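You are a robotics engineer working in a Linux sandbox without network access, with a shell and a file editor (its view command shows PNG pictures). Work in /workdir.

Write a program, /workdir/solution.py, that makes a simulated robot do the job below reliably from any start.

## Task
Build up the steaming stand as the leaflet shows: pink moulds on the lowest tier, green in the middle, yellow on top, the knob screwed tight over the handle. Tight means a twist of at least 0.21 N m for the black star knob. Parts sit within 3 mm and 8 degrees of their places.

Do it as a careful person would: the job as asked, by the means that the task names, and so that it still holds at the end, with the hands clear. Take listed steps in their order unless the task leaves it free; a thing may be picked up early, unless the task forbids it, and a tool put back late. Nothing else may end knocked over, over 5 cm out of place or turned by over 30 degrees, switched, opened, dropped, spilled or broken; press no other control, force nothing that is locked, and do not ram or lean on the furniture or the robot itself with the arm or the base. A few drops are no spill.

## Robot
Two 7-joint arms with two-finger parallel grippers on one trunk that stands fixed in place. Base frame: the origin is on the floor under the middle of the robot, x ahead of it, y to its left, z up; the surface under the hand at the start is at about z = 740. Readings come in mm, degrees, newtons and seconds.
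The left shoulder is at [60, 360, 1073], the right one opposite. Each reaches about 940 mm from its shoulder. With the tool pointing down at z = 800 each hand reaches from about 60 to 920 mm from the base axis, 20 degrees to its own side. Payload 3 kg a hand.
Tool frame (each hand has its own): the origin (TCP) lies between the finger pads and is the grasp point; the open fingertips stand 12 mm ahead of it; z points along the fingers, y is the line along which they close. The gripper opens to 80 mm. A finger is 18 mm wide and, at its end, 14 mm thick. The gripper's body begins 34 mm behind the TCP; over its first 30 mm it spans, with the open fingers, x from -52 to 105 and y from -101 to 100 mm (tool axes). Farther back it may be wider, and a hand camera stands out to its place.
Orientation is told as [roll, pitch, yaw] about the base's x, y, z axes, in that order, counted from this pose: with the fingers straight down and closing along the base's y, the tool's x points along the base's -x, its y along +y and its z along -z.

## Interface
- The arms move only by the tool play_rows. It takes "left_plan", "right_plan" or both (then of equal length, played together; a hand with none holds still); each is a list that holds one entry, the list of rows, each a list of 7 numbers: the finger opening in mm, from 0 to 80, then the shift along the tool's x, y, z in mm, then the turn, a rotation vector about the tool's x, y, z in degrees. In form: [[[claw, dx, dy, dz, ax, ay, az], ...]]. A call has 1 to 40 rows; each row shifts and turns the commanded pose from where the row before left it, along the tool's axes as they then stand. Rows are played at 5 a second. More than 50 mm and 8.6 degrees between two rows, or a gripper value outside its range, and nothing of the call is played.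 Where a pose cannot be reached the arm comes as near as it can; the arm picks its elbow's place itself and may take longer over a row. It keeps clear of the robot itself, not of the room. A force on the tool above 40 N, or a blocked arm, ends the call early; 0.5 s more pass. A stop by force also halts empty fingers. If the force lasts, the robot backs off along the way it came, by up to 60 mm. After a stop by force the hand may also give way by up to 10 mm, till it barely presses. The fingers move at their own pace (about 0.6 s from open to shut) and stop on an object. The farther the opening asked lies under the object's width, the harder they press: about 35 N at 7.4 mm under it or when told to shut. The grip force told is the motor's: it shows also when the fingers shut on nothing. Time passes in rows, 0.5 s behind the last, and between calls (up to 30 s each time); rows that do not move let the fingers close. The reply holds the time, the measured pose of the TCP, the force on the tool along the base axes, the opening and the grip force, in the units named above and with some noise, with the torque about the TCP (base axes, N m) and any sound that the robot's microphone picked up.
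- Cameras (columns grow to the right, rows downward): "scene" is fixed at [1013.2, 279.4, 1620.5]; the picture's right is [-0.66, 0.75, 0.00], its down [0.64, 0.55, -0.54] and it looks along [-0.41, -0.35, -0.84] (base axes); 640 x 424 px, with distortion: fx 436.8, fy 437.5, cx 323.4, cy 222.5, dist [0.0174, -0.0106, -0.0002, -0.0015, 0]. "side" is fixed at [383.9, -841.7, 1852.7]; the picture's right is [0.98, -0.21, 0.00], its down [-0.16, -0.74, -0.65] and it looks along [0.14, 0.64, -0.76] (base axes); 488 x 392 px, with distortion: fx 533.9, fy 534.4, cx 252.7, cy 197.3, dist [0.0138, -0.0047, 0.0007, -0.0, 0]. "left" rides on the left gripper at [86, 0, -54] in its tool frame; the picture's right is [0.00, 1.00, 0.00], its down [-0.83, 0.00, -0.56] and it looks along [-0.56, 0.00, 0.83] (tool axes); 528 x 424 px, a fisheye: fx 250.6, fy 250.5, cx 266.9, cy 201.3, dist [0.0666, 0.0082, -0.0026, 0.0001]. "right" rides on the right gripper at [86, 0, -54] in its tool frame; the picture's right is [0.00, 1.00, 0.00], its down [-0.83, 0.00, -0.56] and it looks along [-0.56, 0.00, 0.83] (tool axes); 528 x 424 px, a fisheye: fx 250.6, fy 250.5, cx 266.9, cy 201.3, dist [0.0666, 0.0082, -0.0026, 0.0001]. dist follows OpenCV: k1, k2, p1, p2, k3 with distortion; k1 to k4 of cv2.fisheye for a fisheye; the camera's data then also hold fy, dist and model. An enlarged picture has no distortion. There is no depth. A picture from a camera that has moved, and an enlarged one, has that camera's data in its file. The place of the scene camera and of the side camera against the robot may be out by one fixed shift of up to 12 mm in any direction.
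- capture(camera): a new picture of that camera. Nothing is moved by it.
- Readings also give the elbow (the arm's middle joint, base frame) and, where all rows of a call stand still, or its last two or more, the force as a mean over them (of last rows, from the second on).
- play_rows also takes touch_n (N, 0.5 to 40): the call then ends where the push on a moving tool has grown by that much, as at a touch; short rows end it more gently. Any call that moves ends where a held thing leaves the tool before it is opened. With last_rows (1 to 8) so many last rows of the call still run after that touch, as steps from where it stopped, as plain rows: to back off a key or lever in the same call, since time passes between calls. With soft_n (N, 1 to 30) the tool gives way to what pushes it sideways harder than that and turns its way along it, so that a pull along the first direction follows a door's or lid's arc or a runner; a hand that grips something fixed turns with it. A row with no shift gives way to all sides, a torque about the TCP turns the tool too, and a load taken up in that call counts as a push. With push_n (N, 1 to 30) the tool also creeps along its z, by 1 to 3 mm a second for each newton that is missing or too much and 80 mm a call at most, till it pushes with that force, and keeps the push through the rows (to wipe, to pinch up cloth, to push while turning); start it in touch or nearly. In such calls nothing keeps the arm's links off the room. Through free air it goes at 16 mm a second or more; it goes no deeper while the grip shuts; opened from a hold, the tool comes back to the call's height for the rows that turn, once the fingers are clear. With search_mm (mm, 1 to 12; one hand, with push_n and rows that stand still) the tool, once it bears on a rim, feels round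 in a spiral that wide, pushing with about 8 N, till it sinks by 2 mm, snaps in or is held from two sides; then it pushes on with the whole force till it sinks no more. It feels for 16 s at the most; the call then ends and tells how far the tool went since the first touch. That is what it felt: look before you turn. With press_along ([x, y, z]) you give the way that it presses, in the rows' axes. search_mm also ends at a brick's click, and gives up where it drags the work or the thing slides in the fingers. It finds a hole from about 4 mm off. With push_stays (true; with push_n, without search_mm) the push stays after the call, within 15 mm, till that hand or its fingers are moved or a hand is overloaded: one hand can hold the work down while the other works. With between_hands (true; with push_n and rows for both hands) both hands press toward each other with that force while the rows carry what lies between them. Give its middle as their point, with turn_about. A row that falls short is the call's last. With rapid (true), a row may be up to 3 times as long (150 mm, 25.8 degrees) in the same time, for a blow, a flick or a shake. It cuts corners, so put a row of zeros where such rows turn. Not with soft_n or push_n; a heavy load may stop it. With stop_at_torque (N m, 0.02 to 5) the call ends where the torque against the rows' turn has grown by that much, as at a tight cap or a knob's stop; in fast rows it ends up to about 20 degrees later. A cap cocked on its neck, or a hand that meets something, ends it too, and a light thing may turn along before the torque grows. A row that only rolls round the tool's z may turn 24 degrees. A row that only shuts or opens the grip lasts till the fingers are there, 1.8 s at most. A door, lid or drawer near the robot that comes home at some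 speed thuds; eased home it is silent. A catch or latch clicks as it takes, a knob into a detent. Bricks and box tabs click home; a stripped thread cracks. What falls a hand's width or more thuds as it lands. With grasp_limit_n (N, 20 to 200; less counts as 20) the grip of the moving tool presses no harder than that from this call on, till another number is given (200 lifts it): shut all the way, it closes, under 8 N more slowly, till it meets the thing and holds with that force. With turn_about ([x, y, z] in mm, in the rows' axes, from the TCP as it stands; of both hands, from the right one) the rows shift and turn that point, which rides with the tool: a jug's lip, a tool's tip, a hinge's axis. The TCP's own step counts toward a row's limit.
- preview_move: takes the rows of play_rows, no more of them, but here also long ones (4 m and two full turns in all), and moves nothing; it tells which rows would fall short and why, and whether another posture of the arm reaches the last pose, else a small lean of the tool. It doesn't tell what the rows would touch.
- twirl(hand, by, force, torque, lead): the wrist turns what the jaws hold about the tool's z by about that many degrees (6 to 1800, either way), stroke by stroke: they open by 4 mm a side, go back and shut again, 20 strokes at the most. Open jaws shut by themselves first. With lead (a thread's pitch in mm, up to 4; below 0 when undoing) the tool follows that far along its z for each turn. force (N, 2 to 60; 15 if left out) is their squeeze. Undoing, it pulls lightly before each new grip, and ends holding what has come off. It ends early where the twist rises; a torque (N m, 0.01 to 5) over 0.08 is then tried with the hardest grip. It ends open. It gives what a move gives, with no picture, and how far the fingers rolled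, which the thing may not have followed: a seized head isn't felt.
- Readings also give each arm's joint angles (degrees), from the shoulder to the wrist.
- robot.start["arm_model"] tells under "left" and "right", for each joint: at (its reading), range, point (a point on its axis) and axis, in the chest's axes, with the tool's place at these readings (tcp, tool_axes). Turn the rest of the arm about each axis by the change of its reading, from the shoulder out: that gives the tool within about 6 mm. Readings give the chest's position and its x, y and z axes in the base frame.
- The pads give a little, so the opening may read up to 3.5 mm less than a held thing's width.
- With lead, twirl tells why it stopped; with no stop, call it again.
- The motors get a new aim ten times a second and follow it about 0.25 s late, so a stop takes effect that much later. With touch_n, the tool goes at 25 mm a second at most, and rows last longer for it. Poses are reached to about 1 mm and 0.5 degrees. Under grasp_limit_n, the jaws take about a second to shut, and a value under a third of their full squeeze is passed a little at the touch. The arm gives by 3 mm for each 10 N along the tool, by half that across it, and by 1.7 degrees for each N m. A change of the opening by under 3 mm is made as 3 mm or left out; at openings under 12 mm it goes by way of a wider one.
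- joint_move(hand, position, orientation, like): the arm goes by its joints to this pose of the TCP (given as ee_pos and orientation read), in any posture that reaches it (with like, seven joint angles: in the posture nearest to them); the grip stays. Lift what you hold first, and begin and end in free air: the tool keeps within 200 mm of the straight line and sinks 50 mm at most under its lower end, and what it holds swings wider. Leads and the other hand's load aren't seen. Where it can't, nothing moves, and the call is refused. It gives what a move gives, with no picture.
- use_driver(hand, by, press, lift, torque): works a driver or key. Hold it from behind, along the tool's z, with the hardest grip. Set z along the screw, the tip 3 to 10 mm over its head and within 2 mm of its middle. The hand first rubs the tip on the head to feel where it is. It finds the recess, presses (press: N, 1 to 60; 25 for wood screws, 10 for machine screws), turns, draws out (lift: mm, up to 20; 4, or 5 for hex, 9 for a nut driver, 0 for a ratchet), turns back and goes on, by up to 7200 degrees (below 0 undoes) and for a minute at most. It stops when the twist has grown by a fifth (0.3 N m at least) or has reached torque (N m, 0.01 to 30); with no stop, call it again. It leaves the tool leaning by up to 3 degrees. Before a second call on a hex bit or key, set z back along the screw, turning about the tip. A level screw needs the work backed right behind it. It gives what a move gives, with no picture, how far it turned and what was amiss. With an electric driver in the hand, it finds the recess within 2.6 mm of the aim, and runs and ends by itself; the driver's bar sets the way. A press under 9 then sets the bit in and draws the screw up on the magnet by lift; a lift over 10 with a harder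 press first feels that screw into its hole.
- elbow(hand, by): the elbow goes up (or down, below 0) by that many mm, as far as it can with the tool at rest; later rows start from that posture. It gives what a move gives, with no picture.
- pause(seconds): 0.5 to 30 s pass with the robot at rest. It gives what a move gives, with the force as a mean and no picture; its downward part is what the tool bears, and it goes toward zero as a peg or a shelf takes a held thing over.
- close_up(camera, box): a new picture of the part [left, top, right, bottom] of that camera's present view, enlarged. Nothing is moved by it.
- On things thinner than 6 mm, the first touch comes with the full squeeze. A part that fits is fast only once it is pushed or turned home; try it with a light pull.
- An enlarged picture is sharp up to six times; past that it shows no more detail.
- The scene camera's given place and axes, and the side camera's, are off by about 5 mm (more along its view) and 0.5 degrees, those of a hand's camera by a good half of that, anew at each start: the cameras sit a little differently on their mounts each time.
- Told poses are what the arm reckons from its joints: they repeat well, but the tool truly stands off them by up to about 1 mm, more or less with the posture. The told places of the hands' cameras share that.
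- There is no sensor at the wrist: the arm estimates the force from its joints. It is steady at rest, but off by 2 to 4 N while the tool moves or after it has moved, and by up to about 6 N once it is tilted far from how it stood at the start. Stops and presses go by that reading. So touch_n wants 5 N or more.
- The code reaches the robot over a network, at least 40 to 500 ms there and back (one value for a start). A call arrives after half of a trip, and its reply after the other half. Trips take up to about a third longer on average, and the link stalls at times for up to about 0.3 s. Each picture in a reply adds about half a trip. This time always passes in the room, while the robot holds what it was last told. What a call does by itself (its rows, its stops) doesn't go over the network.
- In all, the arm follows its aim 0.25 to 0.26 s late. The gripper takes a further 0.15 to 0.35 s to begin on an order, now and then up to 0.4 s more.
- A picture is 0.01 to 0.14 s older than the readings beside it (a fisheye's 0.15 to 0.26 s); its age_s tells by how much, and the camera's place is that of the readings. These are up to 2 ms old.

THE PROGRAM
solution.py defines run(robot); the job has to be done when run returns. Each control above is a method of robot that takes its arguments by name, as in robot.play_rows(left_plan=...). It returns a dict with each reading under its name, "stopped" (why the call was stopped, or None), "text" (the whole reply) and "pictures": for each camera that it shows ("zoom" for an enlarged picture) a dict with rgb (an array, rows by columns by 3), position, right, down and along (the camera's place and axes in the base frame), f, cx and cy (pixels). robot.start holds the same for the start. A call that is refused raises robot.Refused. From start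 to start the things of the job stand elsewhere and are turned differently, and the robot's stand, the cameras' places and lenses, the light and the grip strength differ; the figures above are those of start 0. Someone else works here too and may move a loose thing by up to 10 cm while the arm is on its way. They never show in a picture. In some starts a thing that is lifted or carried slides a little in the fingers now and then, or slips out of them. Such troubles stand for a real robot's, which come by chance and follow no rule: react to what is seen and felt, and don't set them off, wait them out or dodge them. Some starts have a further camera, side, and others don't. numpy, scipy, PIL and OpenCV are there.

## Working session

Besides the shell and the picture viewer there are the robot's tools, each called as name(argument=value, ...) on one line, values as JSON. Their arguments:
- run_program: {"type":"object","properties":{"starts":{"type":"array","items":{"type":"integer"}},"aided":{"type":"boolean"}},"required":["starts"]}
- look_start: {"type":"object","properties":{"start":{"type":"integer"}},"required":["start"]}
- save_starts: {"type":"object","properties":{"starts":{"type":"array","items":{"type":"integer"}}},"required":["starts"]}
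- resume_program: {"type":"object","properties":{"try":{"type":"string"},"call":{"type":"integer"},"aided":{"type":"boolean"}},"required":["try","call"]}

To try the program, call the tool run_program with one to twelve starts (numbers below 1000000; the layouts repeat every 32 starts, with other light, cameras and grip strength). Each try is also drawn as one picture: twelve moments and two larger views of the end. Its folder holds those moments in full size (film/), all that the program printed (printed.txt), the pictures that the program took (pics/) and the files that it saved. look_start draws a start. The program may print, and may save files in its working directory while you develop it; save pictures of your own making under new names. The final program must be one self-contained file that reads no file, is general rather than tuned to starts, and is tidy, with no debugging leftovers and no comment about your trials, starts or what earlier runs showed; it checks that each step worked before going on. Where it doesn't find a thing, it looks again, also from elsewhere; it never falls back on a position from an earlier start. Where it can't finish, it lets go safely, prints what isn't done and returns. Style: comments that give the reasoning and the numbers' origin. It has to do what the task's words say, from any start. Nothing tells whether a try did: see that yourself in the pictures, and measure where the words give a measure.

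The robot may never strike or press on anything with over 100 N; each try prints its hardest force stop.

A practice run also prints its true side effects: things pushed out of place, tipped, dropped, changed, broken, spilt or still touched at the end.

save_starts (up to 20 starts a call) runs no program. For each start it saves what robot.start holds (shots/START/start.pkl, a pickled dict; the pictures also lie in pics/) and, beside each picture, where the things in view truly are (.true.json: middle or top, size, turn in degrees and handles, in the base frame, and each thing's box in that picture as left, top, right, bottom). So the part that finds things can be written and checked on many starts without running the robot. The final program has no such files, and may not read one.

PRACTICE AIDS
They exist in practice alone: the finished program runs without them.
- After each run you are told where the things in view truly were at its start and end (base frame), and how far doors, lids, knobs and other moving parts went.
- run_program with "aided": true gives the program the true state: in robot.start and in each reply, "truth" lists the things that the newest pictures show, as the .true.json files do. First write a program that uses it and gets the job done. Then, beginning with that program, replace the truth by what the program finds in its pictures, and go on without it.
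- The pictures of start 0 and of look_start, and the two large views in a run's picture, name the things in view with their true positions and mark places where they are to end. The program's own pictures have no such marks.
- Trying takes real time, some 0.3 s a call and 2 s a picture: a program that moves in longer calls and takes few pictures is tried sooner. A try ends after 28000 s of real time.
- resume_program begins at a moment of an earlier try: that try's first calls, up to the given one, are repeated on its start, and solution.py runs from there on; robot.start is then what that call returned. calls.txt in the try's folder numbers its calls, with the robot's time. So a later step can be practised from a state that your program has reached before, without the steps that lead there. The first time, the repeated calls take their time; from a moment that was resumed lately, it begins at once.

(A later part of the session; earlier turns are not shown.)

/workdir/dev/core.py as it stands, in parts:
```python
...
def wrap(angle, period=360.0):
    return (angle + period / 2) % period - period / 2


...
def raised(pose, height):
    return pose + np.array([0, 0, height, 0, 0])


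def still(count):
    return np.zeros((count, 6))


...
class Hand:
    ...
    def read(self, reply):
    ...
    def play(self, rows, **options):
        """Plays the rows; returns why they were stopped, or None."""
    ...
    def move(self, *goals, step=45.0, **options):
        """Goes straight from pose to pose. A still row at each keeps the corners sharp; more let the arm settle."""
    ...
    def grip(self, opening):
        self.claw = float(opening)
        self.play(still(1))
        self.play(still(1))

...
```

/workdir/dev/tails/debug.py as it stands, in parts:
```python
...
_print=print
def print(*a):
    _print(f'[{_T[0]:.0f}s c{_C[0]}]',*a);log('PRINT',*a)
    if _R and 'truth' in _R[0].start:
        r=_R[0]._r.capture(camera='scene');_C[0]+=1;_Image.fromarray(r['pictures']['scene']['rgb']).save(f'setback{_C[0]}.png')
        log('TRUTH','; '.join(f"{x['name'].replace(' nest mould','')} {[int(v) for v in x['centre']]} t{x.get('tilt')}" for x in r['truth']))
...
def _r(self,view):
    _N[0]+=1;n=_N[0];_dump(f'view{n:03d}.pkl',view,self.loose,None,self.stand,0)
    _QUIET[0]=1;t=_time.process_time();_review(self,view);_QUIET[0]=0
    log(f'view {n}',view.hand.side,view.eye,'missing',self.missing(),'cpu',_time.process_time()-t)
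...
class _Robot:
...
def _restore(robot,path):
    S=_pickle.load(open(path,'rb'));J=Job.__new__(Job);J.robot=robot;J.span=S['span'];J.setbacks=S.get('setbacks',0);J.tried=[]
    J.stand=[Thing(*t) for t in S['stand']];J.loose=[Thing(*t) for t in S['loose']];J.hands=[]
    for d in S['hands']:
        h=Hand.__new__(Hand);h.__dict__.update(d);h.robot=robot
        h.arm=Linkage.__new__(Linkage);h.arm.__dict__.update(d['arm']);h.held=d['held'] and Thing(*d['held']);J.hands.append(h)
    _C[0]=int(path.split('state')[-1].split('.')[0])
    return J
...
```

```bash
cd /workdir; for s in 1 9; do echo "=== $s"; grep -E "WATCH|mould (off|end)|^== |PRINT|SOUND|touch_n" runs/035_start$s/log.txt | awk '/green/{f=1} f' | cut -c1-230 | head -75; done
```

```text
=== 1
== pick c112 t=222 right ('green mould', array([ 707.07, -276.31,  740.  ]))
   WATCH c114 base [ 666. -139.] -91.0 tier:z837 t0 y1
  play c116 right 5 {'touch_n': 7.0} -> [ 707.3  -276.9   767.01   60.19   35.  ] w 64.2 F [-2.   2.4  1.6] J [-27  49  34 111  33  12  81] 
   WATCH c121 base [ 666. -139.] -91.0 tier:z837 t0 y1
mould off [ 1.58  1.67 44.69]
  play c122 right 5 {'touch_n': 7.0} -> [707.2  -98.7  845.01 260.36  35.1 ] w 52.6 F [-0.8  1.8  0.7] J [ 10  64  36  59 -56  95 -34] 
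   WATCH c123 BAD base [ 666. -139.] -91.0 g1:dz10 t0 dyaw0 | tier:z837 t0 y1
mould off [ 0.02  0.11 10.13]
  play c124 right 5 {'touch_n': 7.0} -> [707.3  -99.   836.51 260.94  35.5 ] w 52.6 F [-1.1  1.   1.2] J [ 10  65  36  58 -56  95 -34] 
mould end [ 0.02 -0.36  1.64]
   WATCH c128 base [ 666. -139.] -91.0 tier:z837 t0 y1
== advance c128 t=254
== pick c128 t=254 left ('green mould', array([731.6 ,  15.82, 740.  ]))
   WATCH c131 base [ 666. -139.] -91.0 tier:z837 t0 y1
  play c133 left 5 {'touch_n': 7.0} -> [731.6   16.5  766.61 259.96  35.  ] w 63.8 F [-2.3 -0.3  1.6] J [19 60  4 73 44 48 70] 
   WATCH c138 base [ 666. -139.] -91.0 tier:z837 t0 y1
mould off [-0.35 -0.25 43.  ]
  play c139 left 5 {'touch_n': 7.0} -> [625.6  -99.3  847.21  -0.06  35.5 ] w 52.6 F [-1.  -0.9  3.4] J [ 29  42  13  97 -72  30 -83] 
   WATCH c140 BAD base [ 666. -139.] -91.0 g2:dz10 t1 dyaw0 | tier:z837 t0 y1
mould off [-0.61  0.03  9.34]
  play c141 left 5 {'touch_n': 7.0} -> [625.9  -99.8  839.61  -0.94  36.2 ] w 52.6 F [-2.   0.2  1.2] J [ 30  43  12  97 -74  29 -81] 
mould end [ 0.05 -0.41  1.75]
   WATCH c145 BAD base [ 666. -139.] -91.0 g1:dz12 t92 dyaw-104 | g2:dz0 t0 dyaw-4 | tier:z837 t0 y0
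== advance c145 t=291
== pick c145 t=291 right ('green mould', array([650.44, 102.62, 740.  ]))
   WATCH c148 BAD base [ 666. -139.] -91.0 g1:dz12 t92 dyaw0 | tier:z837 t0 y0
  play c150 right 5 {'touch_n': 7.0} -> [650.1  100.8  766.51 130.1   35.2 ] w 63.6 F [-1.6 -0.3  1.7] J [ 6 75 42 61 -8 60 78] 
   WATCH c154 BAD base [ 666. -139.] -91.0 g1:dz12 t92 dyaw0 | tier:z837 t0 y0
mould off [-0.5  -0.66 44.89]
  play c155 right 5 {'touch_n': 7.0} -> [ 625.3  -178.7   845.11   90.     34.9 ] w 52.8 F [-0.5  0.9  1.2] J [-36  40  49 122  14  27  82] 
   WATCH c156 BAD base [ 666. -139.] -91.0 g3:dz11 t0 dyaw0 | g1:dz12 t92 dyaw0 | tier:z837 t0 y0
mould off [-0.02 -0.01 10.59]
  play c157 right 5 {'touch_n': 7.0} -> [ 625.2  -178.8   836.61   90.5    34.9 ] w 52.8 F [-0.7  2.5  0.9] J [-35  41  48 122  13  26  82] 
mould end [-0.14 -0.11  2.09]
   WATCH c161 BAD base [ 666. -139.] -91.0 g1:dz12 t93 dyaw-1 | tier:z837 t0 y0
== advance c161 t=325
== pick c161 t=325 right ('green mould', array([ 614.09, -409.8 ,  740.  ]))
   WATCH c163 BAD base [ 666. -139.] -91.0 g1:dz12 t93 dyaw0 | tier:z837 t0 y0
  play c165 right 5 {'touch_n': 7.0} -> [ 614.7  -412.1   766.21   90.     45.1 ] w 63.8 F [-2.1  0.1  0.4] J [-58  53  43 114  12  43  58] 
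   WATCH c169 BAD base [ 666. -139.] -91.0 g1:dz12 t93 dyaw0 | tier:z837 t0 y0
mould off [-0.14  0.87 42.67]
  play c170 right 5 {'touch_n': 7.0} -> [ 706.6  -180.7   845.61  130.26   44.9 ] w 52.7 F [-1.5  2.7  2.2] J [-23  65  46  72  -3  79  61] 
   WATCH c171 BAD base [ 666. -139.] -91.0 g0:dz10 t1 dyaw0 | g1:dz12 t93 dyaw0 | tier:z837 t0 y0
mould off [0.35 0.11 9.98]
  play c172 right 5 {'touch_n': 7.0} -> [ 706.6  -181.1   837.61  129.68   45.1 ] w 52.7 F [-3.2  0.   1.3] J [-23  66  45  71  -3  79  61] 
mould end [ 0.15 -0.34  1.98]
   WATCH c176 BAD base [ 666. -139.] -91.0 g1:dz12 t93 dyaw0 | tier:z837 t0 y0
== inspect c176 t=349
   WATCH c178 BAD base [ 666. -139.] -91.0 g1:dz12 t93 dyaw0 | tier:z837 t0 y0
PRINT Setback: a green mould does not sit in its ring.
== free_hands c179 t=351
   WATCH c182 BAD base [ 666. -139.] -91.0 g1:dz12 t93 dyaw0 | tier:z837 t0 y0
   WATCH c183 BAD base [ 666. -139.] -91.0 g1:dz12 t93 dyaw0 | tier:z837 t0 y0
   WATCH c185 BAD base [ 666. -139.] -91.0 g1:dz12 t93 dyaw0 | tier:z837 t0 y0
== advance c185 t=363
== relay c185 t=363 ('green mould', array([ 705.54, -103.55,  813.  ]))
== pick c185 t=363 right ('green mould', array([ 705.54, -103.55,  813.  ]))
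   WATCH c187 BAD base [ 666. -139.] -91.0 g1:dz12 t93 dyaw0 | tier:z837 t0 y0
  play c189 right 5 {'touch_n': 7.0} -> [ 707.   -102.2   839.51  258.74   35.1 ] w 63.7 F [-4.3  1.7  3.6] J [  5  70  49  57 -67 101 -30] 
  play c193 right 6 {'touch_n': 7.0} -> [539.7  122.3  773.71 289.98  35.3 ] w 55.0 F [-3.5  3.5  3.1] J [ 23  73  50  68 -74  94 -30] stopped in row 2 (right hand): TOUCH
== pick c196 t=387 left ('green mould', array([540., 120., 740.]))
   WATCH c199 base [ 666. -139.] -91.0 tier:z837 t0 y0
PRINT Setback: the green mould is no longer where it was seen.
== free_hands c200 t=395
   WATCH c204 base [ 666. -139.] -91.0 tier:z837 t0 y0
   WATCH c205 base [ 666. -139.] -91.0 tier:z837 t0 y0
   WATCH c207 base [ 666. -139.] -91.0 tier:z837 t0 y0
   WATCH c208 base [ 666. -139.] -91.0 tier:z837 t0 y0
   WATCH c210 base [ 666. -139.] -91.0 tier:z837 t0 y0
   WATCH c211 base [ 666. -139.] -91.0 tier:z837 t0 y0
   WATCH c213 base [ 666. -139.] -91.0 tier:z837 t0 y0
   WATCH c214 base [ 666. -139.] -91.0 tier:z837 t0 y0
   WATCH c216 base [ 666. -139.] -91.0 tier:z837 t0 y0
== advance c216 t=423
== pick c216 t=423 right ('green mould', array([538.87, 137.66, 740.  ]))
=== 9
== pick c124 t=241 right ('green mould', array([ 721.76, -284.06,  740.  ]))
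   WATCH c126 base [712. -16.] -83.0 tier:z837 t0 y-1
  play c128 right 5 {'touch_n': 7.0} -> [ 722.5  -282.8   766.13  120.     35.3 ] w 64.4 F [-0.7  0.3  1.7] J [-14  58  19  78  15  66  50] 
   WATCH c132 base [712. -16.] -83.0 tier:z837 t0 y-1
mould off [-0.98  1.65 44.74]
  play c133 right 5 {'touch_n': 7.0} -> [667.3   19.5  844.03 280.3   35.1 ] w 52.9 F [-0.5 -1.1  1.2] J [ 23  63  31  59 -56  90 -42] 
   WATCH c134 BAD base [712. -16.] -83.0 tier:z837 t0 y-1 | g2:dz10 t0 dyaw0
mould off [0.08 0.23 9.28]
  play c135 right 5 {'touch_n': 7.0} -> [667.    19.6  836.53 280.3   35.1 ] w 52.9 F [-0.2  2.1  0.6] J [ 23  64  31  59 -56  89 -42] 
mould end [-0.22  0.33  1.78]
   WATCH c139 base [712. -16.] -83.0 tier:z837 t1 y0
== advance c139 t=268
== pick c139 t=268 left ('green mould', array([705.57, 226.31, 740.  ]))
   WATCH c142 base [712. -16.] -83.0 tier:z837 t1 y0
  play c144 left 5 {'touch_n': 7.0} -> [704.4  226.3  766.63 209.97  34.9 ] w 63.8 F [-0.3 -1.   2.8] J [ 21  66 -25  63  41  89  20] 
   WATCH c148 base [712. -16.] -83.0 tier:z837 t1 y0
mould off [ 0.64  0.86 43.92]
  play c149 left 5 {'touch_n': 7.0} -> [746.9   29.3  845.33 269.54  34.9 ] w 52.6 F [ 1.1 -1.3  1.5] J [ 38  54 -25  78  67  57  72] 
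   WATCH c150 BAD base [712. -16.] -83.0 tier:z837 t1 y0 | g1:dz11 t0 dyaw0
mould off [-0.28 -0.02 10.08]
  play c151 left 5 {'touch_n': 7.0} -> [747.7   28.9  837.23 269.49  34.4 ] w 52.6 F [0.8 0.4 1.9] J [ 38  55 -25  77  67  57  72] 
mould end [ 0.48 -0.18  1.96]
   WATCH c155 base [712. -16.] -83.0 tier:z837 t1 y0
== advance c155 t=297
== pick c155 t=297 left ('green mould', array([773.25, 115.42, 740.  ]))
   WATCH c157 base [712. -16.] -83.0 tier:z837 t1 y0
  play c159 left 5 {'touch_n': 7.0} -> [773.2  116.5  766.63 269.56  45.  ] w 63.8 F [1.2 0.1 1.9] J [ 24  63 -19  72  76  63  57] 
   WATCH c164 base [712. -16.] -83.0 tier:z837 t1 y0
mould off [-1.06 -2.88 44.23]
  play c165 left 5 {'touch_n': 7.0} -> [676.   -61.2  845.03  49.3   44.9 ] w 52.6 F [-1.4  0.7 -0.9] J [ 50  56 -10  71 -42  64 -64] 
   WATCH c166 BAD base [712. -16.] -83.0 tier:z837 t1 y0 | g3:dz10 t0 dyaw0
mould off [-0.51 -0.55  9.68]
  play c167 left 5 {'touch_n': 7.0} -> [677.   -60.1  837.23  49.8   44.9 ] w 52.6 F [-2.7 -1.  -1.6] J [ 50  57 -10  70 -42  64 -63] 
mould end [0.49 0.56 1.88]
   WATCH c171 BAD base [712. -16.] -83.0 tier:z837 t0 y4 | g1:dz7 t37 dyaw22 | g2:dz6 t22 dyaw5 | g3:dz5 t13 dyaw12
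PRINT Setback: the stand is no longer where it was seen.
== free_hands c172 t=325
   WATCH c176 BAD base [712. -16.] -83.0 tier:z837 t0 y4 | g1:dz7 t37 dyaw0 | g2:dz6 t22 dyaw0 | g3:dz5 t13 dyaw0
   WATCH c177 BAD base [712. -16.] -83.0 tier:z837 t0 y4 | g1:dz7 t37 dyaw0 | g2:dz6 t22 dyaw0 | g3:dz5 t13 dyaw0
   WATCH c179 BAD base [712. -16.] -83.0 tier:z837 t0 y4 | g1:dz7 t37 dyaw0 | g2:dz6 t22 dyaw0 | g3:dz5 t13 dyaw0
   WATCH c180 BAD base [712. -16.] -83.0 tier:z837 t0 y4 | g1:dz7 t37 dyaw0 | g2:dz6 t22 dyaw0 | g3:dz5 t13 dyaw0
== advance c180 t=340
== relay c180 t=340 ('green mould', array([680.46, -62.42, 813.  ]))
== pick c180 t=340 right ('green mould', array([680.46, -62.42, 813.  ]))
   WATCH c182 BAD base [712. -16.] -83.0 tier:z837 t0 y4 | g1:dz7 t37 dyaw0 | g2:dz6 t22 dyaw0 | g3:dz5 t13 dyaw0
  play c184 right 5 {'touch_n': 7.0} -> [680.2  -63.4  839.63 100.04  35.2 ] w 63.8 F [-3.   1.8  0.9] J [ 2 43 21 98 32 41 72] 
  play c188 right 6 {'touch_n': 7.0} -> [440.8   -1.5  769.73 114.91  34.7 ] w 54.0 F [-2.8  0.8  0.2] J [  5  36  32 130  49  22  51] stopped in row 3 (right hand): TOUCH
== pick c191 t=369 right ('green mould', array([ 637.46, -294.31,  740.  ]))
   WATCH c193 BAD base [712. -16.] -83.0 tier:z837 t0 y5 | g1:dz7 t37 dyaw1 | g2:dz6 t22 dyaw1
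  play c195 right 5 {'touch_n': 7.0} -> [ 636.6  -295.8   767.33  110.07   34.7 ] w 64.1 F [-2.1  2.3  2. ] J [-13  42  13 107  31  50  44] 
   WATCH c199 BAD base [712. -16.] -83.0 tier:z837 t0 y5 | g1:dz7 t37 dyaw0 | g2:dz6 t22 dyaw0
PRINT Setback: the stand is no longer where it was seen.
== free_hands c200 t=382
   WATCH c202 BAD base [712. -16.] -83.0 tier:z837 t0 y5 | g1:dz7 t37 dyaw0 | g2:dz6 t22 dyaw0
   WATCH c203 BAD base [712. -16.] -83.0 tier:z837 t0 y5 | g1:dz7 t37 dyaw0 | g2:dz6 t22 dyaw0
  play c205 right 6 {'touch_n': 7.0} -> [ 439.9  -122.1   767.53   95.     34.9 ] w 52.9 F [-1.1  0.2  1.1] J [ -3  28  30 141  80  20  30] stopped in row 4 (right hand): TOUCH
   WATCH c210 BAD base [712. -16.] -83.0 tier:z837 t0 y5 | g1:dz7 t37 dyaw0 | g2:dz6 t22 dyaw0
   WATCH c211 BAD base [712. -16.] -83.0 tier:z837 t0 y5 | g1:dz7 t37 dyaw0 | g2:dz6 t22 dyaw0
   WATCH c213 BAD base [712. -16.] -83.0 tier:z837 t0 y5 | g1:dz7 t37 dyaw0 | g2:dz6 t22 dyaw0
== advance c213 t=404
== pick c213 t=404 right ('green mould', array([440.,   0., 740.]))
   WATCH c215 BAD base [712. -16.] -83.0 tier:z837 t0 y5 | g1:dz7 t37 dyaw0 | g2:dz6 t22 dyaw0
  play c217 right 5 {'touch_n': 7.0} -> [439.6   -1.4  766.23 294.82  25.1 ] w 63.8 F [-0.5  0.2  1.6] J [ 20  38  29 119 -55  53 -26] 
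   WATCH c221 BAD base [712. -16.] -83.0 tier:z837 t0 y5 | g1:dz7 t37 dyaw0 | g2:dz6 t22 dyaw0
PRINT Setback: the stand is no longer where it was seen.
== free_hands c222 t=423
   WATCH c224 BAD base [712. -16.] -83.0 tier:z837 t0 y5 | g1:dz7 t37 dyaw0 | g2:dz6 t22 dyaw0
   WATCH c225 BAD base [712. -16.] -83.0 tier:z837 t0 y5 | g1:dz7 t37 dyaw0 | g2:dz6 t22 dyaw0
  play c227 right 6 {'touch_n': 7.0} -> [461.5   -1.7  766.23 130.2   25.4 ] w 52.6 F [-1.8  2.4  3.8] J [ 14  35  23 125  27  28  59] stopped in row 4 (right hand): TOUCH
   WATCH c232 BAD base [712. -16.] -83.0 tier:z837 t0 y5 | g1:dz7 t37 dyaw0 | g2:dz6 t22 dyaw0
   WATCH c233 BAD base [712. -16.] -83.0 tier:z837 t0 y5 | g1:dz7 t37 dyaw0 | g2:dz6 t22 dyaw0
   WATCH c235 BAD base [712. -16.] -83.0 tier:z837 t0 y5 | g1:dz7 t37 dyaw0 | g2:dz6 t22 dyaw0
== advance c235 t=446
== pick c235 t=446 right ('green mould', array([ 443.22, -121.3 ,  740.  ]))
   WATCH c237 BAD base [712. -16.] -83.0 tier:z837 t0 y5 | g1:dz7 t37 dyaw0 | g2:dz6 t22 dyaw0
```

```bash
cd /workdir; for s in 5 8; do echo "=== $s"; grep -E "WATCH|mould (off|end)|^== (adv|sli|ins|rel)|PRINT|SOUND|^left|^on " runs/035_start$s/log.txt | awk '/slide_on/{f=1} f' | sed 's/base \[[^]]*\] [-0-9.]*//' | awk '{k=$0; sub(/c[0-9]+/,"",k)} k!=p {print} {p=k}' | cut -c1-200 | head -85; done; python3 -c "import mujoco" 
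```

```text
=== 5
== slide_on c106 t=195 left
   WATCH c108  
left 0 1.69
   WATCH c115  tier:z837 t0 y0
on 0.79 [-0.28  1.21  0.39] 0.15 0.04
== advance c115 t=212
   WATCH c118  tier:z837 t0 y0
mould off [-0.55  1.08 44.98]
   WATCH c126 BAD  tier:z837 t0 y0 | g3:dz11 t0 dyaw0
mould off [-0.11  0.06 10.08]
mould end [-0.31 -0.13  1.38]
   WATCH c131  tier:z837 t1 y0
== advance c131 t=248
   WATCH c133  tier:z837 t1 y0
mould off [ 2.94  0.02 43.95]
   WATCH c141 BAD  tier:z837 t1 y0 | g0:dz11 t1 dyaw0
mould off [-0.62 -0.12 10.25]
mould end [0.08 0.6  1.45]
   WATCH c146  tier:z837 t2 y0
== advance c146 t=276
   WATCH c149  tier:z837 t2 y0
mould off [ 0.32  0.17 45.46]
   WATCH c157 BAD  tier:z837 t2 y0 | g2:dz10 t1 dyaw0
mould off [0.39 0.07 9.99]
mould end [0.02 0.18 1.49]
   WATCH c162  tier:z837 t0 y0
== advance c162 t=311
   WATCH c165  tier:z837 t0 y0
mould off [-1.52  1.79 43.26]
   WATCH c173 BAD  tier:z837 t0 y0 | g1:dz11 t0 dyaw0
mould off [ 0.1  -0.32  9.79]
mould end [ 0.07 -0.2   1.28]
   WATCH c178  tier:z837 t0 y0
== inspect c178 t=343
   WATCH c180  tier:z837 t0 y0
== advance c182 t=348
   WATCH c185  tier:z837 t0 y0
== slide_on c189 t=366 right
   WATCH c192  tier:z837 t0 y0
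left 0 1.91
   WATCH c199  tier:z837 t0 y0 | tier:z883 t0 y0
on 0.8 [-0.04  0.42 -0.31] 0.05 -0.15
== advance c199 t=388
   WATCH c202  tier:z837 t0 y0 | tier:z883 t0 y0
   SOUND ['heard: thud']
PRINT Setback: the yellow mould slipped out of the fingers.
   WATCH c213  tier:z837 t0 y0 | tier:z883 t0 y0
== advance c217 t=424
   WATCH c220  tier:z837 t0 y0 | tier:z883 t0 y0
mould off [-0.11  0.55 40.65]
   WATCH c228 BAD  tier:z837 t0 y0 | tier:z883 t0 y0 | y2:dz10 t1 dyaw0
mould off [-0.12  0.71  9.43]
mould end [ 0.57 -0.14  1.44]
   WATCH c233  tier:z837 t0 y0 | tier:z883 t1 y0
== advance c233 t=459
   WATCH c236  tier:z837 t0 y0 | tier:z883 t1 y0
mould off [ 1.12 -1.59 31.43]
   WATCH c244 BAD  tier:z837 t0 y0 | tier:z883 t1 y0 | y3:dz11 t0 dyaw0
mould off [-0.87  0.67 10.43]
mould end [0.1  0.23 1.85]
   WATCH c249  tier:z837 t0 y0 | tier:z883 t1 y0
== advance c249 t=492
   WATCH c251  tier:z837 t0 y0 | tier:z883 t1 y0
mould off [ 1.72 -0.38 43.23]
   WATCH c259 BAD  tier:z837 t0 y0 | tier:z883 t1 y0 | y1:dz11 t0 dyaw0
mould off [0.17 0.13 9.97]
mould end [ 0.17 -0.31  2.23]
   WATCH c264 BAD  tier:z837 t0 y-1 | g1:dz5 t17 dyaw11 | tier:z883 t0 y3 | y1:dz0 t0 dyaw-32 | y2:dz5 t22 dyaw13 | y3:dz0 t0 dyaw24
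== advance c264 t=519
== relay c264 t=519 ('yellow mould', array([ 951.12, -234.67,  740.  ]))
== relay c264 t=519 ('knob', array([ 580.06, -127.11,  740.  ]))
   WATCH c267 BAD  tier:z837 t0 y-1 | g1:dz5 t17 dyaw0 | tier:z883 t0 y3 | y2:dz5 t22 dyaw0
PRINT Setback: no grip can put the yellow mould on.
   WATCH c281 BAD  tier:z837 t0 y-1 | g1:dz5 t17 dyaw0 | tier:z883 t0 y3 | y2:dz5 t22 dyaw0
== advance c284 t=560
== relay c284 t=560 ('yellow mould', array([ 951.12, -234.67,  740.  ]))
== relay c284 t=560 ('handle', array([514.72,  61.11, 740.  ]))
   WATCH c286 BAD  tier:z837 t0 y-1 | g1:dz5 t17 dyaw0 | tier:z883 t0 y3 | y2:dz5 t22 dyaw0
PRINT Setback: no grip can put the yellow mould on.
   WATCH c299 BAD  tier:z837 t0 y-1 | g1:dz5 t17 dyaw0 | tier:z883 t0 y3 | y2:dz5 t22 dyaw0
== advance c302 t=592
== relay c302 t=592 ('yellow mould', array([ 951.12, -234.67,  740.  ]))
== relay c302 t=592 ('handle', array([ 539.98, -177.95,  740.  ]))
   WATCH c305 BAD  tier:z837 t0 y-1 | g1:dz5 t17 dyaw0 | tier:z883 t0 y3 | y2:dz5 t22 dyaw0
PRINT Setback: the handle is no longer where it was seen.
=== 8
== slide_on c101 t=246 right
   WATCH c103  
left 0 1.12
   WATCH c110  tier:z837 t0 y0
on 0.82 [0.33 0.59 0.97] 0.11 0.23
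== advance c110 t=266
   WATCH c112  tier:z837 t0 y0
mould off [ 0.27 -0.99 44.29]
   WATCH c120 BAD  g2:dz11 t0 dyaw0 | tier:z837 t0 y0
mould off [ 0.34  0.45 10.49]
mould end [ 0.68 -0.26  1.38]
   WATCH c125  tier:z837 t1 y0
== advance c125 t=297
   WATCH c128  tier:z837 t1 y0
mould off [ 1.33 -1.28 44.59]
   WATCH c136 BAD  g1:dz11 t0 dyaw0 | tier:z837 t1 y0
mould off [ 0.32 -0.28  9.89]
mould end [-0.18  0.22  1.69]
   WATCH c141  tier:z837 t0 y0
== advance c141 t=335
   WATCH c144  tier:z837 t0 y0
mould off [-2.99  2.78 44.73]
   WATCH c152 BAD  g3:dz11 t1 dyaw0 | tier:z837 t0 y0
mould off [-0.37  1.   10.32]
mould end [ 0.04 -0.43  1.3 ]
   WATCH c157  tier:z837 t0 y0
== advance c157 t=371
   WATCH c159  tier:z837 t0 y0
mould off [-0.05 -0.79 44.63]
   WATCH c167 BAD  g0:dz11 t0 dyaw0 | tier:z837 t0 y0
mould off [-0.42  0.34  9.97]
mould end [-0.06  0.17  0.98]
   WATCH c172  tier:z837 t0 y0
== inspect c172 t=403
   WATCH c174  tier:z837 t0 y0
== advance c176 t=411
   WATCH c179  tier:z837 t0 y0
== slide_on c183 t=432 left
   WATCH c185  tier:z837 t0 y0
PRINT Setback: the post is no longer where it was seen.
   WATCH c188  tier:z837 t0 y0
== inspect c199 t=473
   WATCH c201  tier:z837 t0 y0
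== advance c203 t=483
   WATCH c205  tier:z837 t0 y0
== slide_on c209 t=498 right
   WATCH c211  tier:z837 t0 y0
left 0 1.69
   WATCH c218  tier:z883 t0 y0 | tier:z837 t0 y0
on 0.73 [-0.47 -0.16  1.21] 0.71 0.25
== advance c218 t=517
   WATCH c220  tier:z883 t0 y0 | tier:z837 t0 y0
mould off [-0.23 -1.14 45.51]
   WATCH c228 BAD  tier:z883 t0 y0 | tier:z837 t0 y0 | y2:dz11 t0 dyaw0
mould off [-0.41 -0.08 10.56]
mould end [0.7  0.27 1.34]
   WATCH c233  tier:z883 t1 y0 | tier:z837 t0 y0
== advance c233 t=550
   WATCH c236  tier:z883 t1 y0 | tier:z837 t0 y0
mould off [ 3.02  0.32 44.03]
   WATCH c244 BAD  tier:z883 t1 y0 | tier:z837 t0 y0 | y1:dz11 t1 dyaw0
mould off [0.97 0.07 9.77]
mould end [-0.47  0.33  1.18]
   WATCH c249  tier:z883 t1 y1 | tier:z837 t0 y0
== advance c249 t=587
   WATCH c251  tier:z883 t1 y1 | tier:z837 t0 y0
mould off [-2.75 -0.31 43.26]
   WATCH c259 BAD  tier:z883 t1 y1 | tier:z837 t0 y0 | y3:dz12 t1 dyaw0
mould off [0.21 0.14 9.86]
mould end [-0.23  0.3   2.15]
   WATCH c264 BAD  tier:z883 t0 y2 | tier:z837 t0 y0 | y3:dz7 t40 dyaw-23 | y2:dz0 t0 dyaw-12 | y1:dz0 t0 dyaw3
PRINT Setback: a yellow mould does not sit in its ring.
   WATCH c269 BAD  tier:z883 t0 y2 | tier:z837 t0 y0 | y3:dz7 t40 dyaw0
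== advance c272 t=642
== relay c272 t=642 ('yellow mould', array([689.86, -65.89, 859.  ]))
   WATCH c275 BAD  tier:z883 t0 y2 | tier:z837 t0 y0 | y3:dz7 t40 dyaw0
PRINT Setback: the fingers shut to 31 mm, not on the yellow mould.
   WATCH c285 BAD  tier:z883 t0 y1 | tier:z837 t0 y0 | y3:dz11 t74 dyaw-13 | y1:dz9 t0 dyaw-1
   WATCH c286 BAD  tier:z883 t0 y1 | tier:z837 t0 y0 | y3:dz11 t74 dyaw0 | y1:dz9 t0 dyaw0
== advance c289 t=683
== relay c289 t=683 ('yellow mould', array([692.79, -66.74, 859.  ]))
   WATCH c291 BAD  tier:z883 t0 y1 | tier:z837 t0 y0 | y3:dz11 t74 dyaw0 | y1:dz9 t0 dyaw0
PRINT Setback: the fingers shut to 26 mm, not on the yellow mould.
   WATCH c302 BAD  tier:z883 t0 y1 | tier:z837 t0 y0 | y3:dz12 t88 dyaw-4 | y1:dz9 t0 dyaw0
   WATCH c303 BAD  tier:z883 t0 y1 | tier:z837 t0 y0 | y3:dz12 t88 dyaw0 | y1:dz9 t0 dyaw0
```

```bash
cd /workdir; cat runs/035_start9/calls.txt | sed -n 150,175p | cut -c1-200; ls runs/035_start9 | grep state; ls runs/035_start9/pics | sed -n 1,5p; python3 - <<'E'
import json,glob
f=sorted(glob.glob('/workdir/shots/9/pics/*scene*.true.json'))
print(open(f[0]).read()[:1800])
E
```

```text
150 291.8 s close_up
151 293.6 s play_rows
152 294.6 s play_rows
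153 295.3 s play_rows
154 297.0 s play_rows
155 297.1 s close_up
156 299.7 s play_rows
157 299.8 s close_up
158 301.6 s play_rows
159 304.6 s play_rows
160 306.2 s play_rows
161 307.0 s play_rows
162 315.7 s play_rows
163 316.6 s play_rows
164 316.7 s close_up
165 319.5 s play_rows
166 319.6 s close_up
167 321.4 s play_rows
168 322.6 s play_rows
169 323.3 s play_rows
170 325.1 s play_rows
171 325.1 s close_up
172 325.3 s capture
173 327.4 s play_rows
174 332.4 s play_rows
175 338.1 s play_rows
state105.pkl
state109.pkl
state115.pkl
state124.pkl
state139.pkl
state155.pkl
state172.pkl
state180.pkl
state191.pkl
state200.pkl
state213.pkl
state222.pkl
state235.pkl
state244.pkl
state256.pkl
state266.pkl
state279.pkl
state288.pkl
state30.pkl
state301.pkl
state311.pkl
state41.pkl
state57.pkl
state74.pkl
state90.pkl
000_left.json
000_left.png
000_right.json
000_right.png
000_scene.json
{"time_s": 0.0, "things": [{"name": "steaming stand base", "centre": [712.0, -16.0, 837.0], "size": [142.0, 142.0, 195.0], "yaw": -83.0, "tilt": 0, "foot_top_z": [740.0, 935.0], "box": [237, 161, 323, 284]}, {"name": "pink nest mould", "centre": [447.0, -6.0, 753.0], "size": [54.0, 54.0, 26.0], "yaw": 105.0, "tilt": 0, "foot_top_z": [740.0, 766.0], "box": [419, 250, 452, 281]}, {"name": "pink nest mould", "centre": [693.0, -187.0, 753.0], "size": [54.0, 54.0, 26.0], "yaw": -60.0, "tilt": 0, "foot_top_z": [740.0, 766.0], "box": [293, 179, 320, 204]}, {"name": "pink nest mould", "centre": [868.0, 252.0, 753.0], "size": [54.0, 54.0, 26.0], "yaw": -86.0, "tilt": 0, "foot_top_z": [740.0, 766.0], "box": [113, 347, 156, 386]}, {"name": "pink nest mould", "centre": [466.0, -123.0, 753.0], "size": [54.0, 54.0, 26.0], "yaw": -179.0, "tilt": 0, "foot_top_z": [740.0, 766.0], "box": [408, 207, 439, 234]}, {"name":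 "steaming tier", "centre": [902.0, 100.0, 763.0], "size": [142.0, 142.0, 46.0], "yaw": -91.0, "tilt": 0, "foot_top_z": [740.0, 786.0], "box": [98, 260, 204, 331]}, {"name": "green nest mould", "centre": [703.0, 226.0, 753.0], "size": [54.0, 54.0, 26.0], "yaw": -64.0, "tilt": 0, "foot_top_z": [740.0, 766.0], "box": [236, 343, 275, 382]}, {"name": "green nest mould", "centre": [636.0, -296.0, 753.0], "size": [54.0, 54.0, 26.0], "yaw": -140.0, "tilt": 0, "foot_top_z": [740.0, 766.0], "box": [328, 152, 354, 175]}, {"name": "green nest mould", "centre": [722.0, -283.0, 753.0], "size": [54.0, 54.0, 26.0], "yaw": 82.0, "tilt": 0, "foot_top_z": [740.0, 766.0], "box": [286, 153, 312, 175]}, {"name": "green nest mould", "centre": [772.0, 116.0, 753.0], "size": [54.0, 54.0, 26.0], "yaw": 108.0, "tilt": 0, "foot_top_z": [740.0, 766.0], "box": [209, 285, 245, 318]}, {"name": "steaming 
```

```bash
cd /workdir/dev; rm tails/t5.py; cat > tails/exp.py <<'E'

_X=open('exp.txt','a')
def _say(*a): _print(*a,file=_X,flush=True)
def _snap(robot):
    r=robot._r.capture(camera='scene');T=r['truth'];_C[0]+=1
    b=[x for x in T if 'base' in x['name']][0];c=np.array(b['centre']);S={}
    for x in T:
        d=np.array(x['centre'])-c
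        if np.hypot(*d[:2])>85 or x is b or x['centre'][2]<800: continue
        if 'mould' in x['name']: k=x['name'][0]+str(int((np.degrees(np.arctan2(d[1],d[0]))-b['yaw'])%360//90))
        else: k='T%d'%round((x['centre'][2]-790)/46)
        S[k]=(x['centre'][2],x['tilt'],x['yaw'] if k[0]!='T' else wrap(x['yaw']-b['yaw'],90),d[:2])
    return S
_LAST=[{}]
def _see(robot,label):
    A,B=_LAST[0],_snap(robot);_LAST[0]=B
    _say(f'  {label:14s}',' '.join(f"{k}:z{B[k][0]:.0f},t{B[k][1]},"+(f"y{B[k][2]:.0f}" if k[0]=='T' else f"d{wrap(B[k][2]-A[k][2]) if k in A else 0:.0f}") for k in sorted(B)))
    return any(v[1]>8 for v in B.values())
def _resume(robot,path,side):
    robot=_Robot(robot);J=_restore(robot,path)
    for h in J.hands: h.read(robot.start)
    h=[h for h in J.hands if h.side==side][0];h.claw=0.0;h.held=None
    return robot,J,h
E
cat > tails/t6.py <<'E'

def run(robot):
    robot,J,h=_resume(robot,'/workdir/runs/035_start9/state155.pkl','left')
    _say(h.pose,h.width)
    _see(robot,'down')
    h.claw=64.0;h.play(still(1));_see(robot,'open1')
    h.play(still(1));_see(robot,'open2')
    h.move(raised(h.pose,55));_see(robot,'up')
E
./build.sh debug exp t6; cat build.sh
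```

```text
1666 solution.py
#!/bin/bash
# build.sh [tails...]
cd /workdir
cat dev/src/*.py > dev/core.py
cp dev/core.py solution.py
for t in "$@"; do cat dev/tails/$t.py >> solution.py; done
python3 -c "import ast;ast.parse(open('solution.py').read())" && wc -l solution.py
```

resume_program(try="035_start9", call=167, aided=true)

```text
start 9: the program ran to its end; ended at 325 s after 7 calls; force stops 0; side effects: none; picture: runs/036_start9/film.png
truly, at the start (base frame, mm): steaming stand base middle [712.0, -16.0, 837.0], turned -83.0 degrees; pink nest mould middle [447.0, -6.0, 753.0], turned 105.0 degrees; pink nest mould middle [693.0, -187.0, 753.0], turned -60.0 degrees; pink nest mould middle [868.0, 252.0, 753.0], turned -86.0 degrees; pink nest mould middle [466.0, -123.0, 753.0], turned -179.0 degrees; steaming tier middle [902.0, 100.0, 763.0], turned -91.0 degrees; green nest mould middle [703.0, 226.0, 753.0], turned -64.0 degrees; green nest mould middle [636.0, -296.0, 753.0], turned -140.0 degrees; green nest mould middle [722.0, -283.0, 753.0], turned 82.0 degrees; green nest mould middle [772.0, 116.0, 753.0], turned 108.0 degrees; steaming tier middle [888.0, -130.0, 763.0], turned -82.0 degrees; yellow nest mould middle [644.0, 133.0, 753.0], turned 156.0 degrees; yellow nest mould middle [476.0, -241.0, 753.0], turned -11.0 degrees; yellow nest mould middle [857.0, -282.0, 753.0], turned -115.0 degrees; yellow nest mould middle [441.0, 122.0, 753.0], turned -109.0 degrees; wooden lifting handle middle [563.0, -38.0, 747.0], turned 43.0 degrees
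truly, at the end (base frame, mm): steaming stand base middle [712.0, -16.0, 837.0], turned -83.0 degrees; pink nest mould middle [755.0, -51.0, 775.0], turned 95.0 degrees; pink nest mould middle [667.0, 19.0, 775.0], turned 61.0 degrees; pink nest mould middle [747.0, 29.0, 775.0], turned 145.0 degrees; pink nest mould middle [676.0, -60.0, 775.0], turned 100.0 degrees; steaming tier middle [712.0, -16.0, 837.0], turned -82.0 degrees; green nest mould middle [746.0, 33.0, 826.0], turned -6.0 degrees; green nest mould middle [636.0, -296.0, 753.0], turned -140.0 degrees; green nest mould middle [667.0, 17.0, 821.0], turned -153.0 degrees; green nest mould middle [679.0, -65.0, 827.0], turned -130.0 degrees; steaming tier middle [888.0, -130.0, 763.0], turned -82.0 degrees; yellow nest mould middle [644.0, 133.0, 753.0], turned 156.0 degrees; yellow nest mould middle [476.0, -241.0, 753.0], turned -11.0 degrees; yellow nest mould middle [857.0, -282.0, 753.0], turned -115.0 degrees; yellow nest mould middle [441.0, 122.0, 753.0], turned -109.0 degrees; wooden lifting handle middle [563.0, -38.0, 747.0], turned 43.0 degrees
```

```bash
cd /workdir; cat runs/036_start9/exp.txt; cat runs/036_start9/calls.txt | tail -8
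```

```text
[677.   -60.3  837.33  49.8   44.9 ] 52.6
  down           T1:z837,t1,y0 g1:z820,t1,d0 g2:z820,t1,d0 g3:z824,t0,d0
  open1          T1:z837,t1,y0 g1:z823,t3,d0 g2:z822,t2,d-20 g3:z827,t26,d-25
  open2          T1:z837,t0,y1 g1:z826,t16,d-2 g2:z821,t0,d-15 g3:z827,t22,d6
  up             T1:z837,t0,y1 g1:z826,t16,d0 g2:z821,t0,d0 g3:z827,t22,d0
167 321.4 s play_rows
168 321.5 s capture
169 322.7 s play_rows
170 322.7 s capture
171 323.5 s play_rows
172 323.6 s capture
173 325.4 s play_rows
174 325.4 s capture
```

```bash
cd /workdir/dev; cat > tails/t6.py <<'E'

def run(robot):
    robot,J,h=_resume(robot,'/workdir/runs/035_start9/state155.pkl','left')
    _say(h.pose,h.width)
    p=h.pose.copy()
    _see(robot,'down')
    for rep in range(4):
        for dz in (1,2,3) if rep==0 else (3,):
            h.move(raised(p,-dz),step=0.5);_see(robot,f'down {dz} Fz{h.force[2]:.1f}')
        h.claw=64.0;h.play(still(1));_see(robot,'open1')
        h.play(still(1))
        if _see(robot,'open2'): break
        h.grip(0);_see(robot,'shut')
        h.move(raised(p,0),step=0.5)
        if _see(robot,'up'): break
E
./build.sh debug exp t6
```

```text
1673 solution.py
```

resume_program(try="035_start9", call=167, aided=true)

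```text
start 9: the program ran to its end; ended at 364 s after 49 calls; force stops 0; side effects: ss green3 is still touched; picture: runs/037_start9/film.png
truly, at the start (base frame, mm): steaming stand base middle [712.0, -16.0, 837.0], turned -83.0 degrees; pink nest mould middle [447.0, -6.0, 753.0], turned 105.0 degrees; pink nest mould middle [693.0, -187.0, 753.0], turned -60.0 degrees; pink nest mould middle [868.0, 252.0, 753.0], turned -86.0 degrees; pink nest mould middle [466.0, -123.0, 753.0], turned -179.0 degrees; steaming tier middle [902.0, 100.0, 763.0], turned -91.0 degrees; green nest mould middle [703.0, 226.0, 753.0], turned -64.0 degrees; green nest mould middle [636.0, -296.0, 753.0], turned -140.0 degrees; green nest mould middle [722.0, -283.0, 753.0], turned 82.0 degrees; green nest mould middle [772.0, 116.0, 753.0], turned 108.0 degrees; steaming tier middle [888.0, -130.0, 763.0], turned -82.0 degrees; yellow nest mould middle [644.0, 133.0, 753.0], turned 156.0 degrees; yellow nest mould middle [476.0, -241.0, 753.0], turned -11.0 degrees; yellow nest mould middle [857.0, -282.0, 753.0], turned -115.0 degrees; yellow nest mould middle [441.0, 122.0, 753.0], turned -109.0 degrees; wooden lifting handle middle [563.0, -38.0, 747.0], turned 43.0 degrees
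truly, at the end (base frame, mm): steaming stand base middle [712.0, -16.0, 837.0], turned -83.0 degrees; pink nest mould middle [755.0, -51.0, 775.0], turned 95.0 degrees; pink nest mould middle [667.0, 19.0, 775.0], turned 61.0 degrees; pink nest mould middle [747.0, 29.0, 775.0], turned 145.0 degrees; pink nest mould middle [676.0, -60.0, 775.0], turned 100.0 degrees; steaming tier middle [712.0, -16.0, 837.0], turned -83.0 degrees; green nest mould middle [748.0, 28.0, 820.0], turned -4.0 degrees; green nest mould middle [636.0, -296.0, 753.0], turned -140.0 degrees; green nest mould middle [667.0, 19.0, 820.0], turned -118.0 degrees; green nest mould middle [677.0, -60.0, 824.0], turned -111.0 degrees; steaming tier middle [888.0, -130.0, 763.0], turned -82.0 degrees; yellow nest mould middle [644.0, 133.0, 753.0], turned 156.0 degrees; yellow nest mould middle [476.0, -241.0, 753.0], turned -11.0 degrees; yellow nest mould middle [857.0, -282.0, 753.0], turned -115.0 degrees; yellow nest mould middle [441.0, 122.0, 753.0], turned -109.0 degrees; wooden lifting handle middle [563.0, -38.0, 747.0], turned 43.0 degrees
```

```bash
cd /workdir; cat $(ls -d runs/* | tail -1)/exp.txt
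```

```text
[677.   -60.3  837.33  49.8   44.9 ] 52.6
  down           T1:z837,t1,y0 g1:z820,t1,d0 g2:z820,t1,d0 g3:z824,t0,d0
  down 1 Fz-1.9  T1:z837,t1,y0 g1:z820,t1,d0 g2:z820,t1,d0 g3:z823,t0,d0
  down 2 Fz-1.6  T1:z837,t1,y0 g1:z821,t1,d0 g2:z821,t1,d0 g3:z822,t0,d0
  down 3 Fz-0.4  T1:z837,t0,y0 g1:z821,t0,d0 g2:z821,t0,d0 g3:z821,t0,d0
  open1          T1:z837,t0,y0 g1:z821,t0,d0 g2:z821,t0,d0 g3:z821,t0,d0
  open2          T1:z837,t0,y0 g1:z821,t0,d0 g2:z821,t0,d0 g3:z821,t0,d0
  shut           T1:z837,t0,y0 g1:z821,t0,d0 g2:z821,t0,d0 g3:z821,t0,d0
  up             T1:z837,t1,y0 g1:z820,t1,d0 g2:z820,t1,d0 g3:z824,t0,d0
  down 3 Fz-2.7  T1:z837,t1,y0 g1:z821,t1,d0 g2:z820,t1,d0 g3:z822,t0,d0
  open1          T1:z837,t0,y0 g1:z821,t0,d0 g2:z821,t0,d0 g3:z821,t0,d-1
  open2          T1:z837,t0,y0 g1:z821,t0,d0 g2:z821,t0,d0 g3:z821,t0,d0
  shut           T1:z837,t0,y0 g1:z821,t0,d0 g2:z821,t0,d0 g3:z821,t0,d0
  up             T1:z837,t1,y0 g1:z820,t1,d0 g2:z820,t1,d0 g3:z823,t0,d1
  down 3 Fz-2.2  T1:z837,t1,y0 g1:z821,t1,d0 g2:z821,t1,d0 g3:z822,t0,d0
  open1          T1:z837,t0,y0 g1:z821,t0,d0 g2:z821,t0,d0 g3:z821,t0,d0
  open2          T1:z837,t0,y0 g1:z821,t0,d0 g2:z821,t0,d0 g3:z821,t0,d0
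  shut           T1:z837,t0,y0 g1:z821,t0,d0 g2:z821,t0,d0 g3:z821,t0,d0
  up             T1:z837,t1,y0 g1:z820,t1,d0 g2:z820,t1,d0 g3:z823,t0,d0
  down 3 Fz1.2   T1:z837,t1,y0 g1:z822,t1,d0 g2:z821,t1,d0 g3:z821,t0,d0
  open1          T1:z837,t0,y0 g1:z821,t0,d0 g2:z821,t0,d0 g3:z821,t0,d0
  open2          T1:z837,t0,y0 g1:z821,t0,d0 g2:z821,t0,d0 g3:z821,t0,d0
  shut           T1:z837,t0,y0 g1:z821,t0,d0 g2:z821,t0,d0 g3:z821,t0,d0
  up             T1:z837,t1,y0 g1:z820,t1,d0 g2:z820,t1,d0 g3:z824,t0,d0
```

```bash
cd /workdir/dev; cat > tails/t6.py <<'E'

def run(robot):
    robot,J,h=_resume(robot,'/workdir/runs/035_start9/state155.pkl','left')
    p=h.pose.copy()
    _see(robot,'start')
    for dz in DZ:
        h.move(raised(p,-dz),step=0.7);bad=_see(robot,f'down {dz} {h.pose[2]-p[2]:.1f} Fz{h.force[2]:.1f}')
        h.grip(64)
        if _see(robot,'open'): break
        h.move(raised(p,-3));h.grip(0)
        h.move(raised(p,0.5),step=0.7)
        if _see(robot,'up'): break
DZ=[4,4,5,5,6,6,2,2,7,7,1,1]
E
./build.sh debug exp t6
```

```text
1671 solution.py
```

resume_program(try="035_start9", call=167, aided=true)

```text
start 9: the program ran to its end; ended at 459 s after 121 calls; force stops 0; side effects: ss green3 is still touched; picture: runs/038_start9/film.png
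truly, at the start (base frame, mm): steaming stand base middle [712.0, -16.0, 837.0], turned -83.0 degrees; pink nest mould middle [447.0, -6.0, 753.0], turned 105.0 degrees; pink nest mould middle [693.0, -187.0, 753.0], turned -60.0 degrees; pink nest mould middle [868.0, 252.0, 753.0], turned -86.0 degrees; pink nest mould middle [466.0, -123.0, 753.0], turned -179.0 degrees; steaming tier middle [902.0, 100.0, 763.0], turned -91.0 degrees; green nest mould middle [703.0, 226.0, 753.0], turned -64.0 degrees; green nest mould middle [636.0, -296.0, 753.0], turned -140.0 degrees; green nest mould middle [722.0, -283.0, 753.0], turned 82.0 degrees; green nest mould middle [772.0, 116.0, 753.0], turned 108.0 degrees; steaming tier middle [888.0, -130.0, 763.0], turned -82.0 degrees; yellow nest mould middle [644.0, 133.0, 753.0], turned 156.0 degrees; yellow nest mould middle [476.0, -241.0, 753.0], turned -11.0 degrees; yellow nest mould middle [857.0, -282.0, 753.0], turned -115.0 degrees; yellow nest mould middle [441.0, 122.0, 753.0], turned -109.0 degrees; wooden lifting handle middle [563.0, -38.0, 747.0], turned 43.0 degrees
truly, at the end (base frame, mm): steaming stand base middle [712.0, -16.0, 837.0], turned -83.0 degrees; pink nest mould middle [756.0, -51.0, 775.0], turned 95.0 degrees; pink nest mould middle [668.0, 19.0, 775.0], turned 61.0 degrees; pink nest mould middle [747.0, 29.0, 775.0], turned 145.0 degrees; pink nest mould middle [677.0, -60.0, 775.0], turned 100.0 degrees; steaming tier middle [711.0, -16.0, 837.0], turned -83.0 degrees; green nest mould middle [738.0, 11.0, 830.0], turned -3.0 degrees; green nest mould middle [636.0, -296.0, 753.0], turned -140.0 degrees; green nest mould middle [658.0, 41.0, 829.0], turned -153.0 degrees; green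 nest mould middle [676.0, -61.0, 826.0], turned -110.0 degrees; steaming tier middle [888.0, -130.0, 763.0], turned -82.0 degrees; yellow nest mould middle [644.0, 133.0, 753.0], turned 156.0 degrees; yellow nest mould middle [476.0, -241.0, 753.0], turned -11.0 degrees; yellow nest mould middle [857.0, -282.0, 753.0], turned -115.0 degrees; yellow nest mould middle [441.0, 122.0, 753.0], turned -109.0 degrees; wooden lifting handle middle [563.0, -38.0, 747.0], turned 43.0 degrees
```

```bash
cd /workdir; cat $(ls -d runs/* | tail -1)/exp.txt
```

```text
  start          T1:z837,t1,y0 g1:z820,t1,d0 g2:z820,t1,d0 g3:z824,t0,d0
  down 4 -3.1 Fz2.1 T1:z837,t0,y0 g1:z821,t0,d0 g2:z821,t0,d0 g3:z821,t0,d0
  open           T1:z837,t0,y0 g1:z821,t0,d0 g2:z821,t0,d0 g3:z821,t0,d0
  up             T1:z837,t1,y0 g1:z820,t1,d1 g2:z820,t1,d1 g3:z825,t1,d0
  down 4 -4.1 Fz-0.9 T1:z837,t0,y1 g1:z821,t0,d0 g2:z821,t0,d0 g3:z821,t0,d0
  open           T1:z837,t0,y1 g1:z821,t0,d0 g2:z821,t0,d0 g3:z821,t0,d1
  up             T1:z837,t0,y0 g1:z821,t0,d0 g2:z821,t0,d0 g3:z825,t0,d0
  down 5 -4.3 Fz0.7 T1:z837,t2,y-1 g1:z832,t2,d0 g2:z831,t2,d-35 g3:z820,t1,d0
  open           T1:z837,t1,y-1 g1:z830,t1,d0 g2:z829,t1,d-1 g3:z821,t1,d-1
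  up             T1:z837,t0,y0 g1:z830,t0,d0 g2:z830,t0,d1 g3:z824,t1,d0
  down 5 -3.4 Fz2.2 T1:z837,t2,y0 g1:z831,t2,d0 g2:z830,t2,d0 g3:z820,t1,d0
  open           T1:z837,t1,y0 g1:z830,t1,d0 g2:z829,t1,d0 g3:z821,t1,d0
  up             T1:z837,t0,y0 g1:z830,t0,d0 g2:z829,t0,d0 g3:z824,t1,d0
  down 6 -3.7 Fz3.4 T1:z837,t2,y0 g1:z831,t2,d1 g2:z830,t2,d1 g3:z820,t1,d0
  open           T1:z837,t1,y0 g1:z830,t1,d0 g2:z829,t1,d-1 g3:z821,t1,d0
  up             T1:z837,t0,y0 g1:z830,t0,d-1 g2:z830,t0,d0 g3:z825,t1,d0
  down 6 -5.1 Fz1.3 T1:z837,t2,y0 g1:z831,t2,d0 g2:z829,t2,d0 g3:z820,t1,d0
  open           T1:z837,t1,y0 g1:z831,t1,d0 g2:z829,t1,d0 g3:z820,t1,d0
  up             T1:z837,t0,y0 g1:z830,t0,d0 g2:z830,t0,d0 g3:z823,t1,d0
  down 2 -1.9 Fz-1.1 T1:z837,t0,y0 g1:z830,t0,d0 g2:z830,t0,d0 g3:z822,t1,d0
  open           T1:z837,t1,y0 g1:z830,t1,d0 g2:z829,t1,d0 g3:z821,t1,d0
  up             T1:z837,t0,y0 g1:z830,t0,d0 g2:z830,t0,d0 g3:z823,t1,d0
  down 2 -1.9 Fz-1.4 T1:z837,t0,y0 g1:z830,t0,d0 g2:z830,t0,d0 g3:z822,t1,d-1
  open           T1:z837,t1,y0 g1:z830,t1,d0 g2:z829,t1,d0 g3:z821,t1,d0
  up             T1:z837,t0,y0 g1:z830,t0,d0 g2:z830,t0,d0 g3:z825,t1,d1
  down 7 -3.8 Fz6.2 T1:z837,t2,y0 g1:z831,t2,d0 g2:z830,t2,d0 g3:z820,t1,d0
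  open           T1:z837,t1,y0 g1:z831,t1,d0 g2:z829,t1,d0 g3:z820,t1,d0
  up             T1:z837,t0,y-1 g1:z830,t0,d0 g2:z829,t0,d-1 g3:z827,t2,d-1
  down 7 -6.6 Fz1.4 T1:z837,t1,y0 g1:z831,t1,d0 g2:z830,t1,d1 g3:z820,t1,d1
  open           T1:z837,t1,y2 g1:z830,t1,d3 g2:z829,t1,d1 g3:z821,t1,d1
  up             T1:z837,t1,y0 g1:z830,t1,d-2 g2:z829,t1,d-1 g3:z825,t1,d0
  down 1 -1.3 Fz-1.7 T1:z837,t1,y0 g1:z830,t1,d0 g2:z829,t1,d0 g3:z823,t0,d0
  open           T1:z837,t1,y0 g1:z830,t1,d0 g2:z829,t1,d0 g3:z821,t1,d0
  up             T1:z837,t1,y0 g1:z830,t1,d0 g2:z829,t1,d0 g3:z825,t0,d0
  down 1 -0.6 Fz-3.1 T1:z837,t1,y0 g1:z830,t1,d0 g2:z829,t1,d0 g3:z823,t1,d0
  open           T1:z837,t1,y0 g1:z830,t1,d0 g2:z829,t1,d0 g3:z821,t1,d0
  up             T1:z837,t1,y0 g1:z830,t1,d-1 g2:z829,t1,d-1 g3:z826,t0,d0
```

```bash
cd /workdir; python3 -c "import mujoco; print(mujoco.__version__)" 2>&1 | tail -1; python3 -m pip list 2>/dev/null | head -60; nproc
```

```text
3.10.0
2
```

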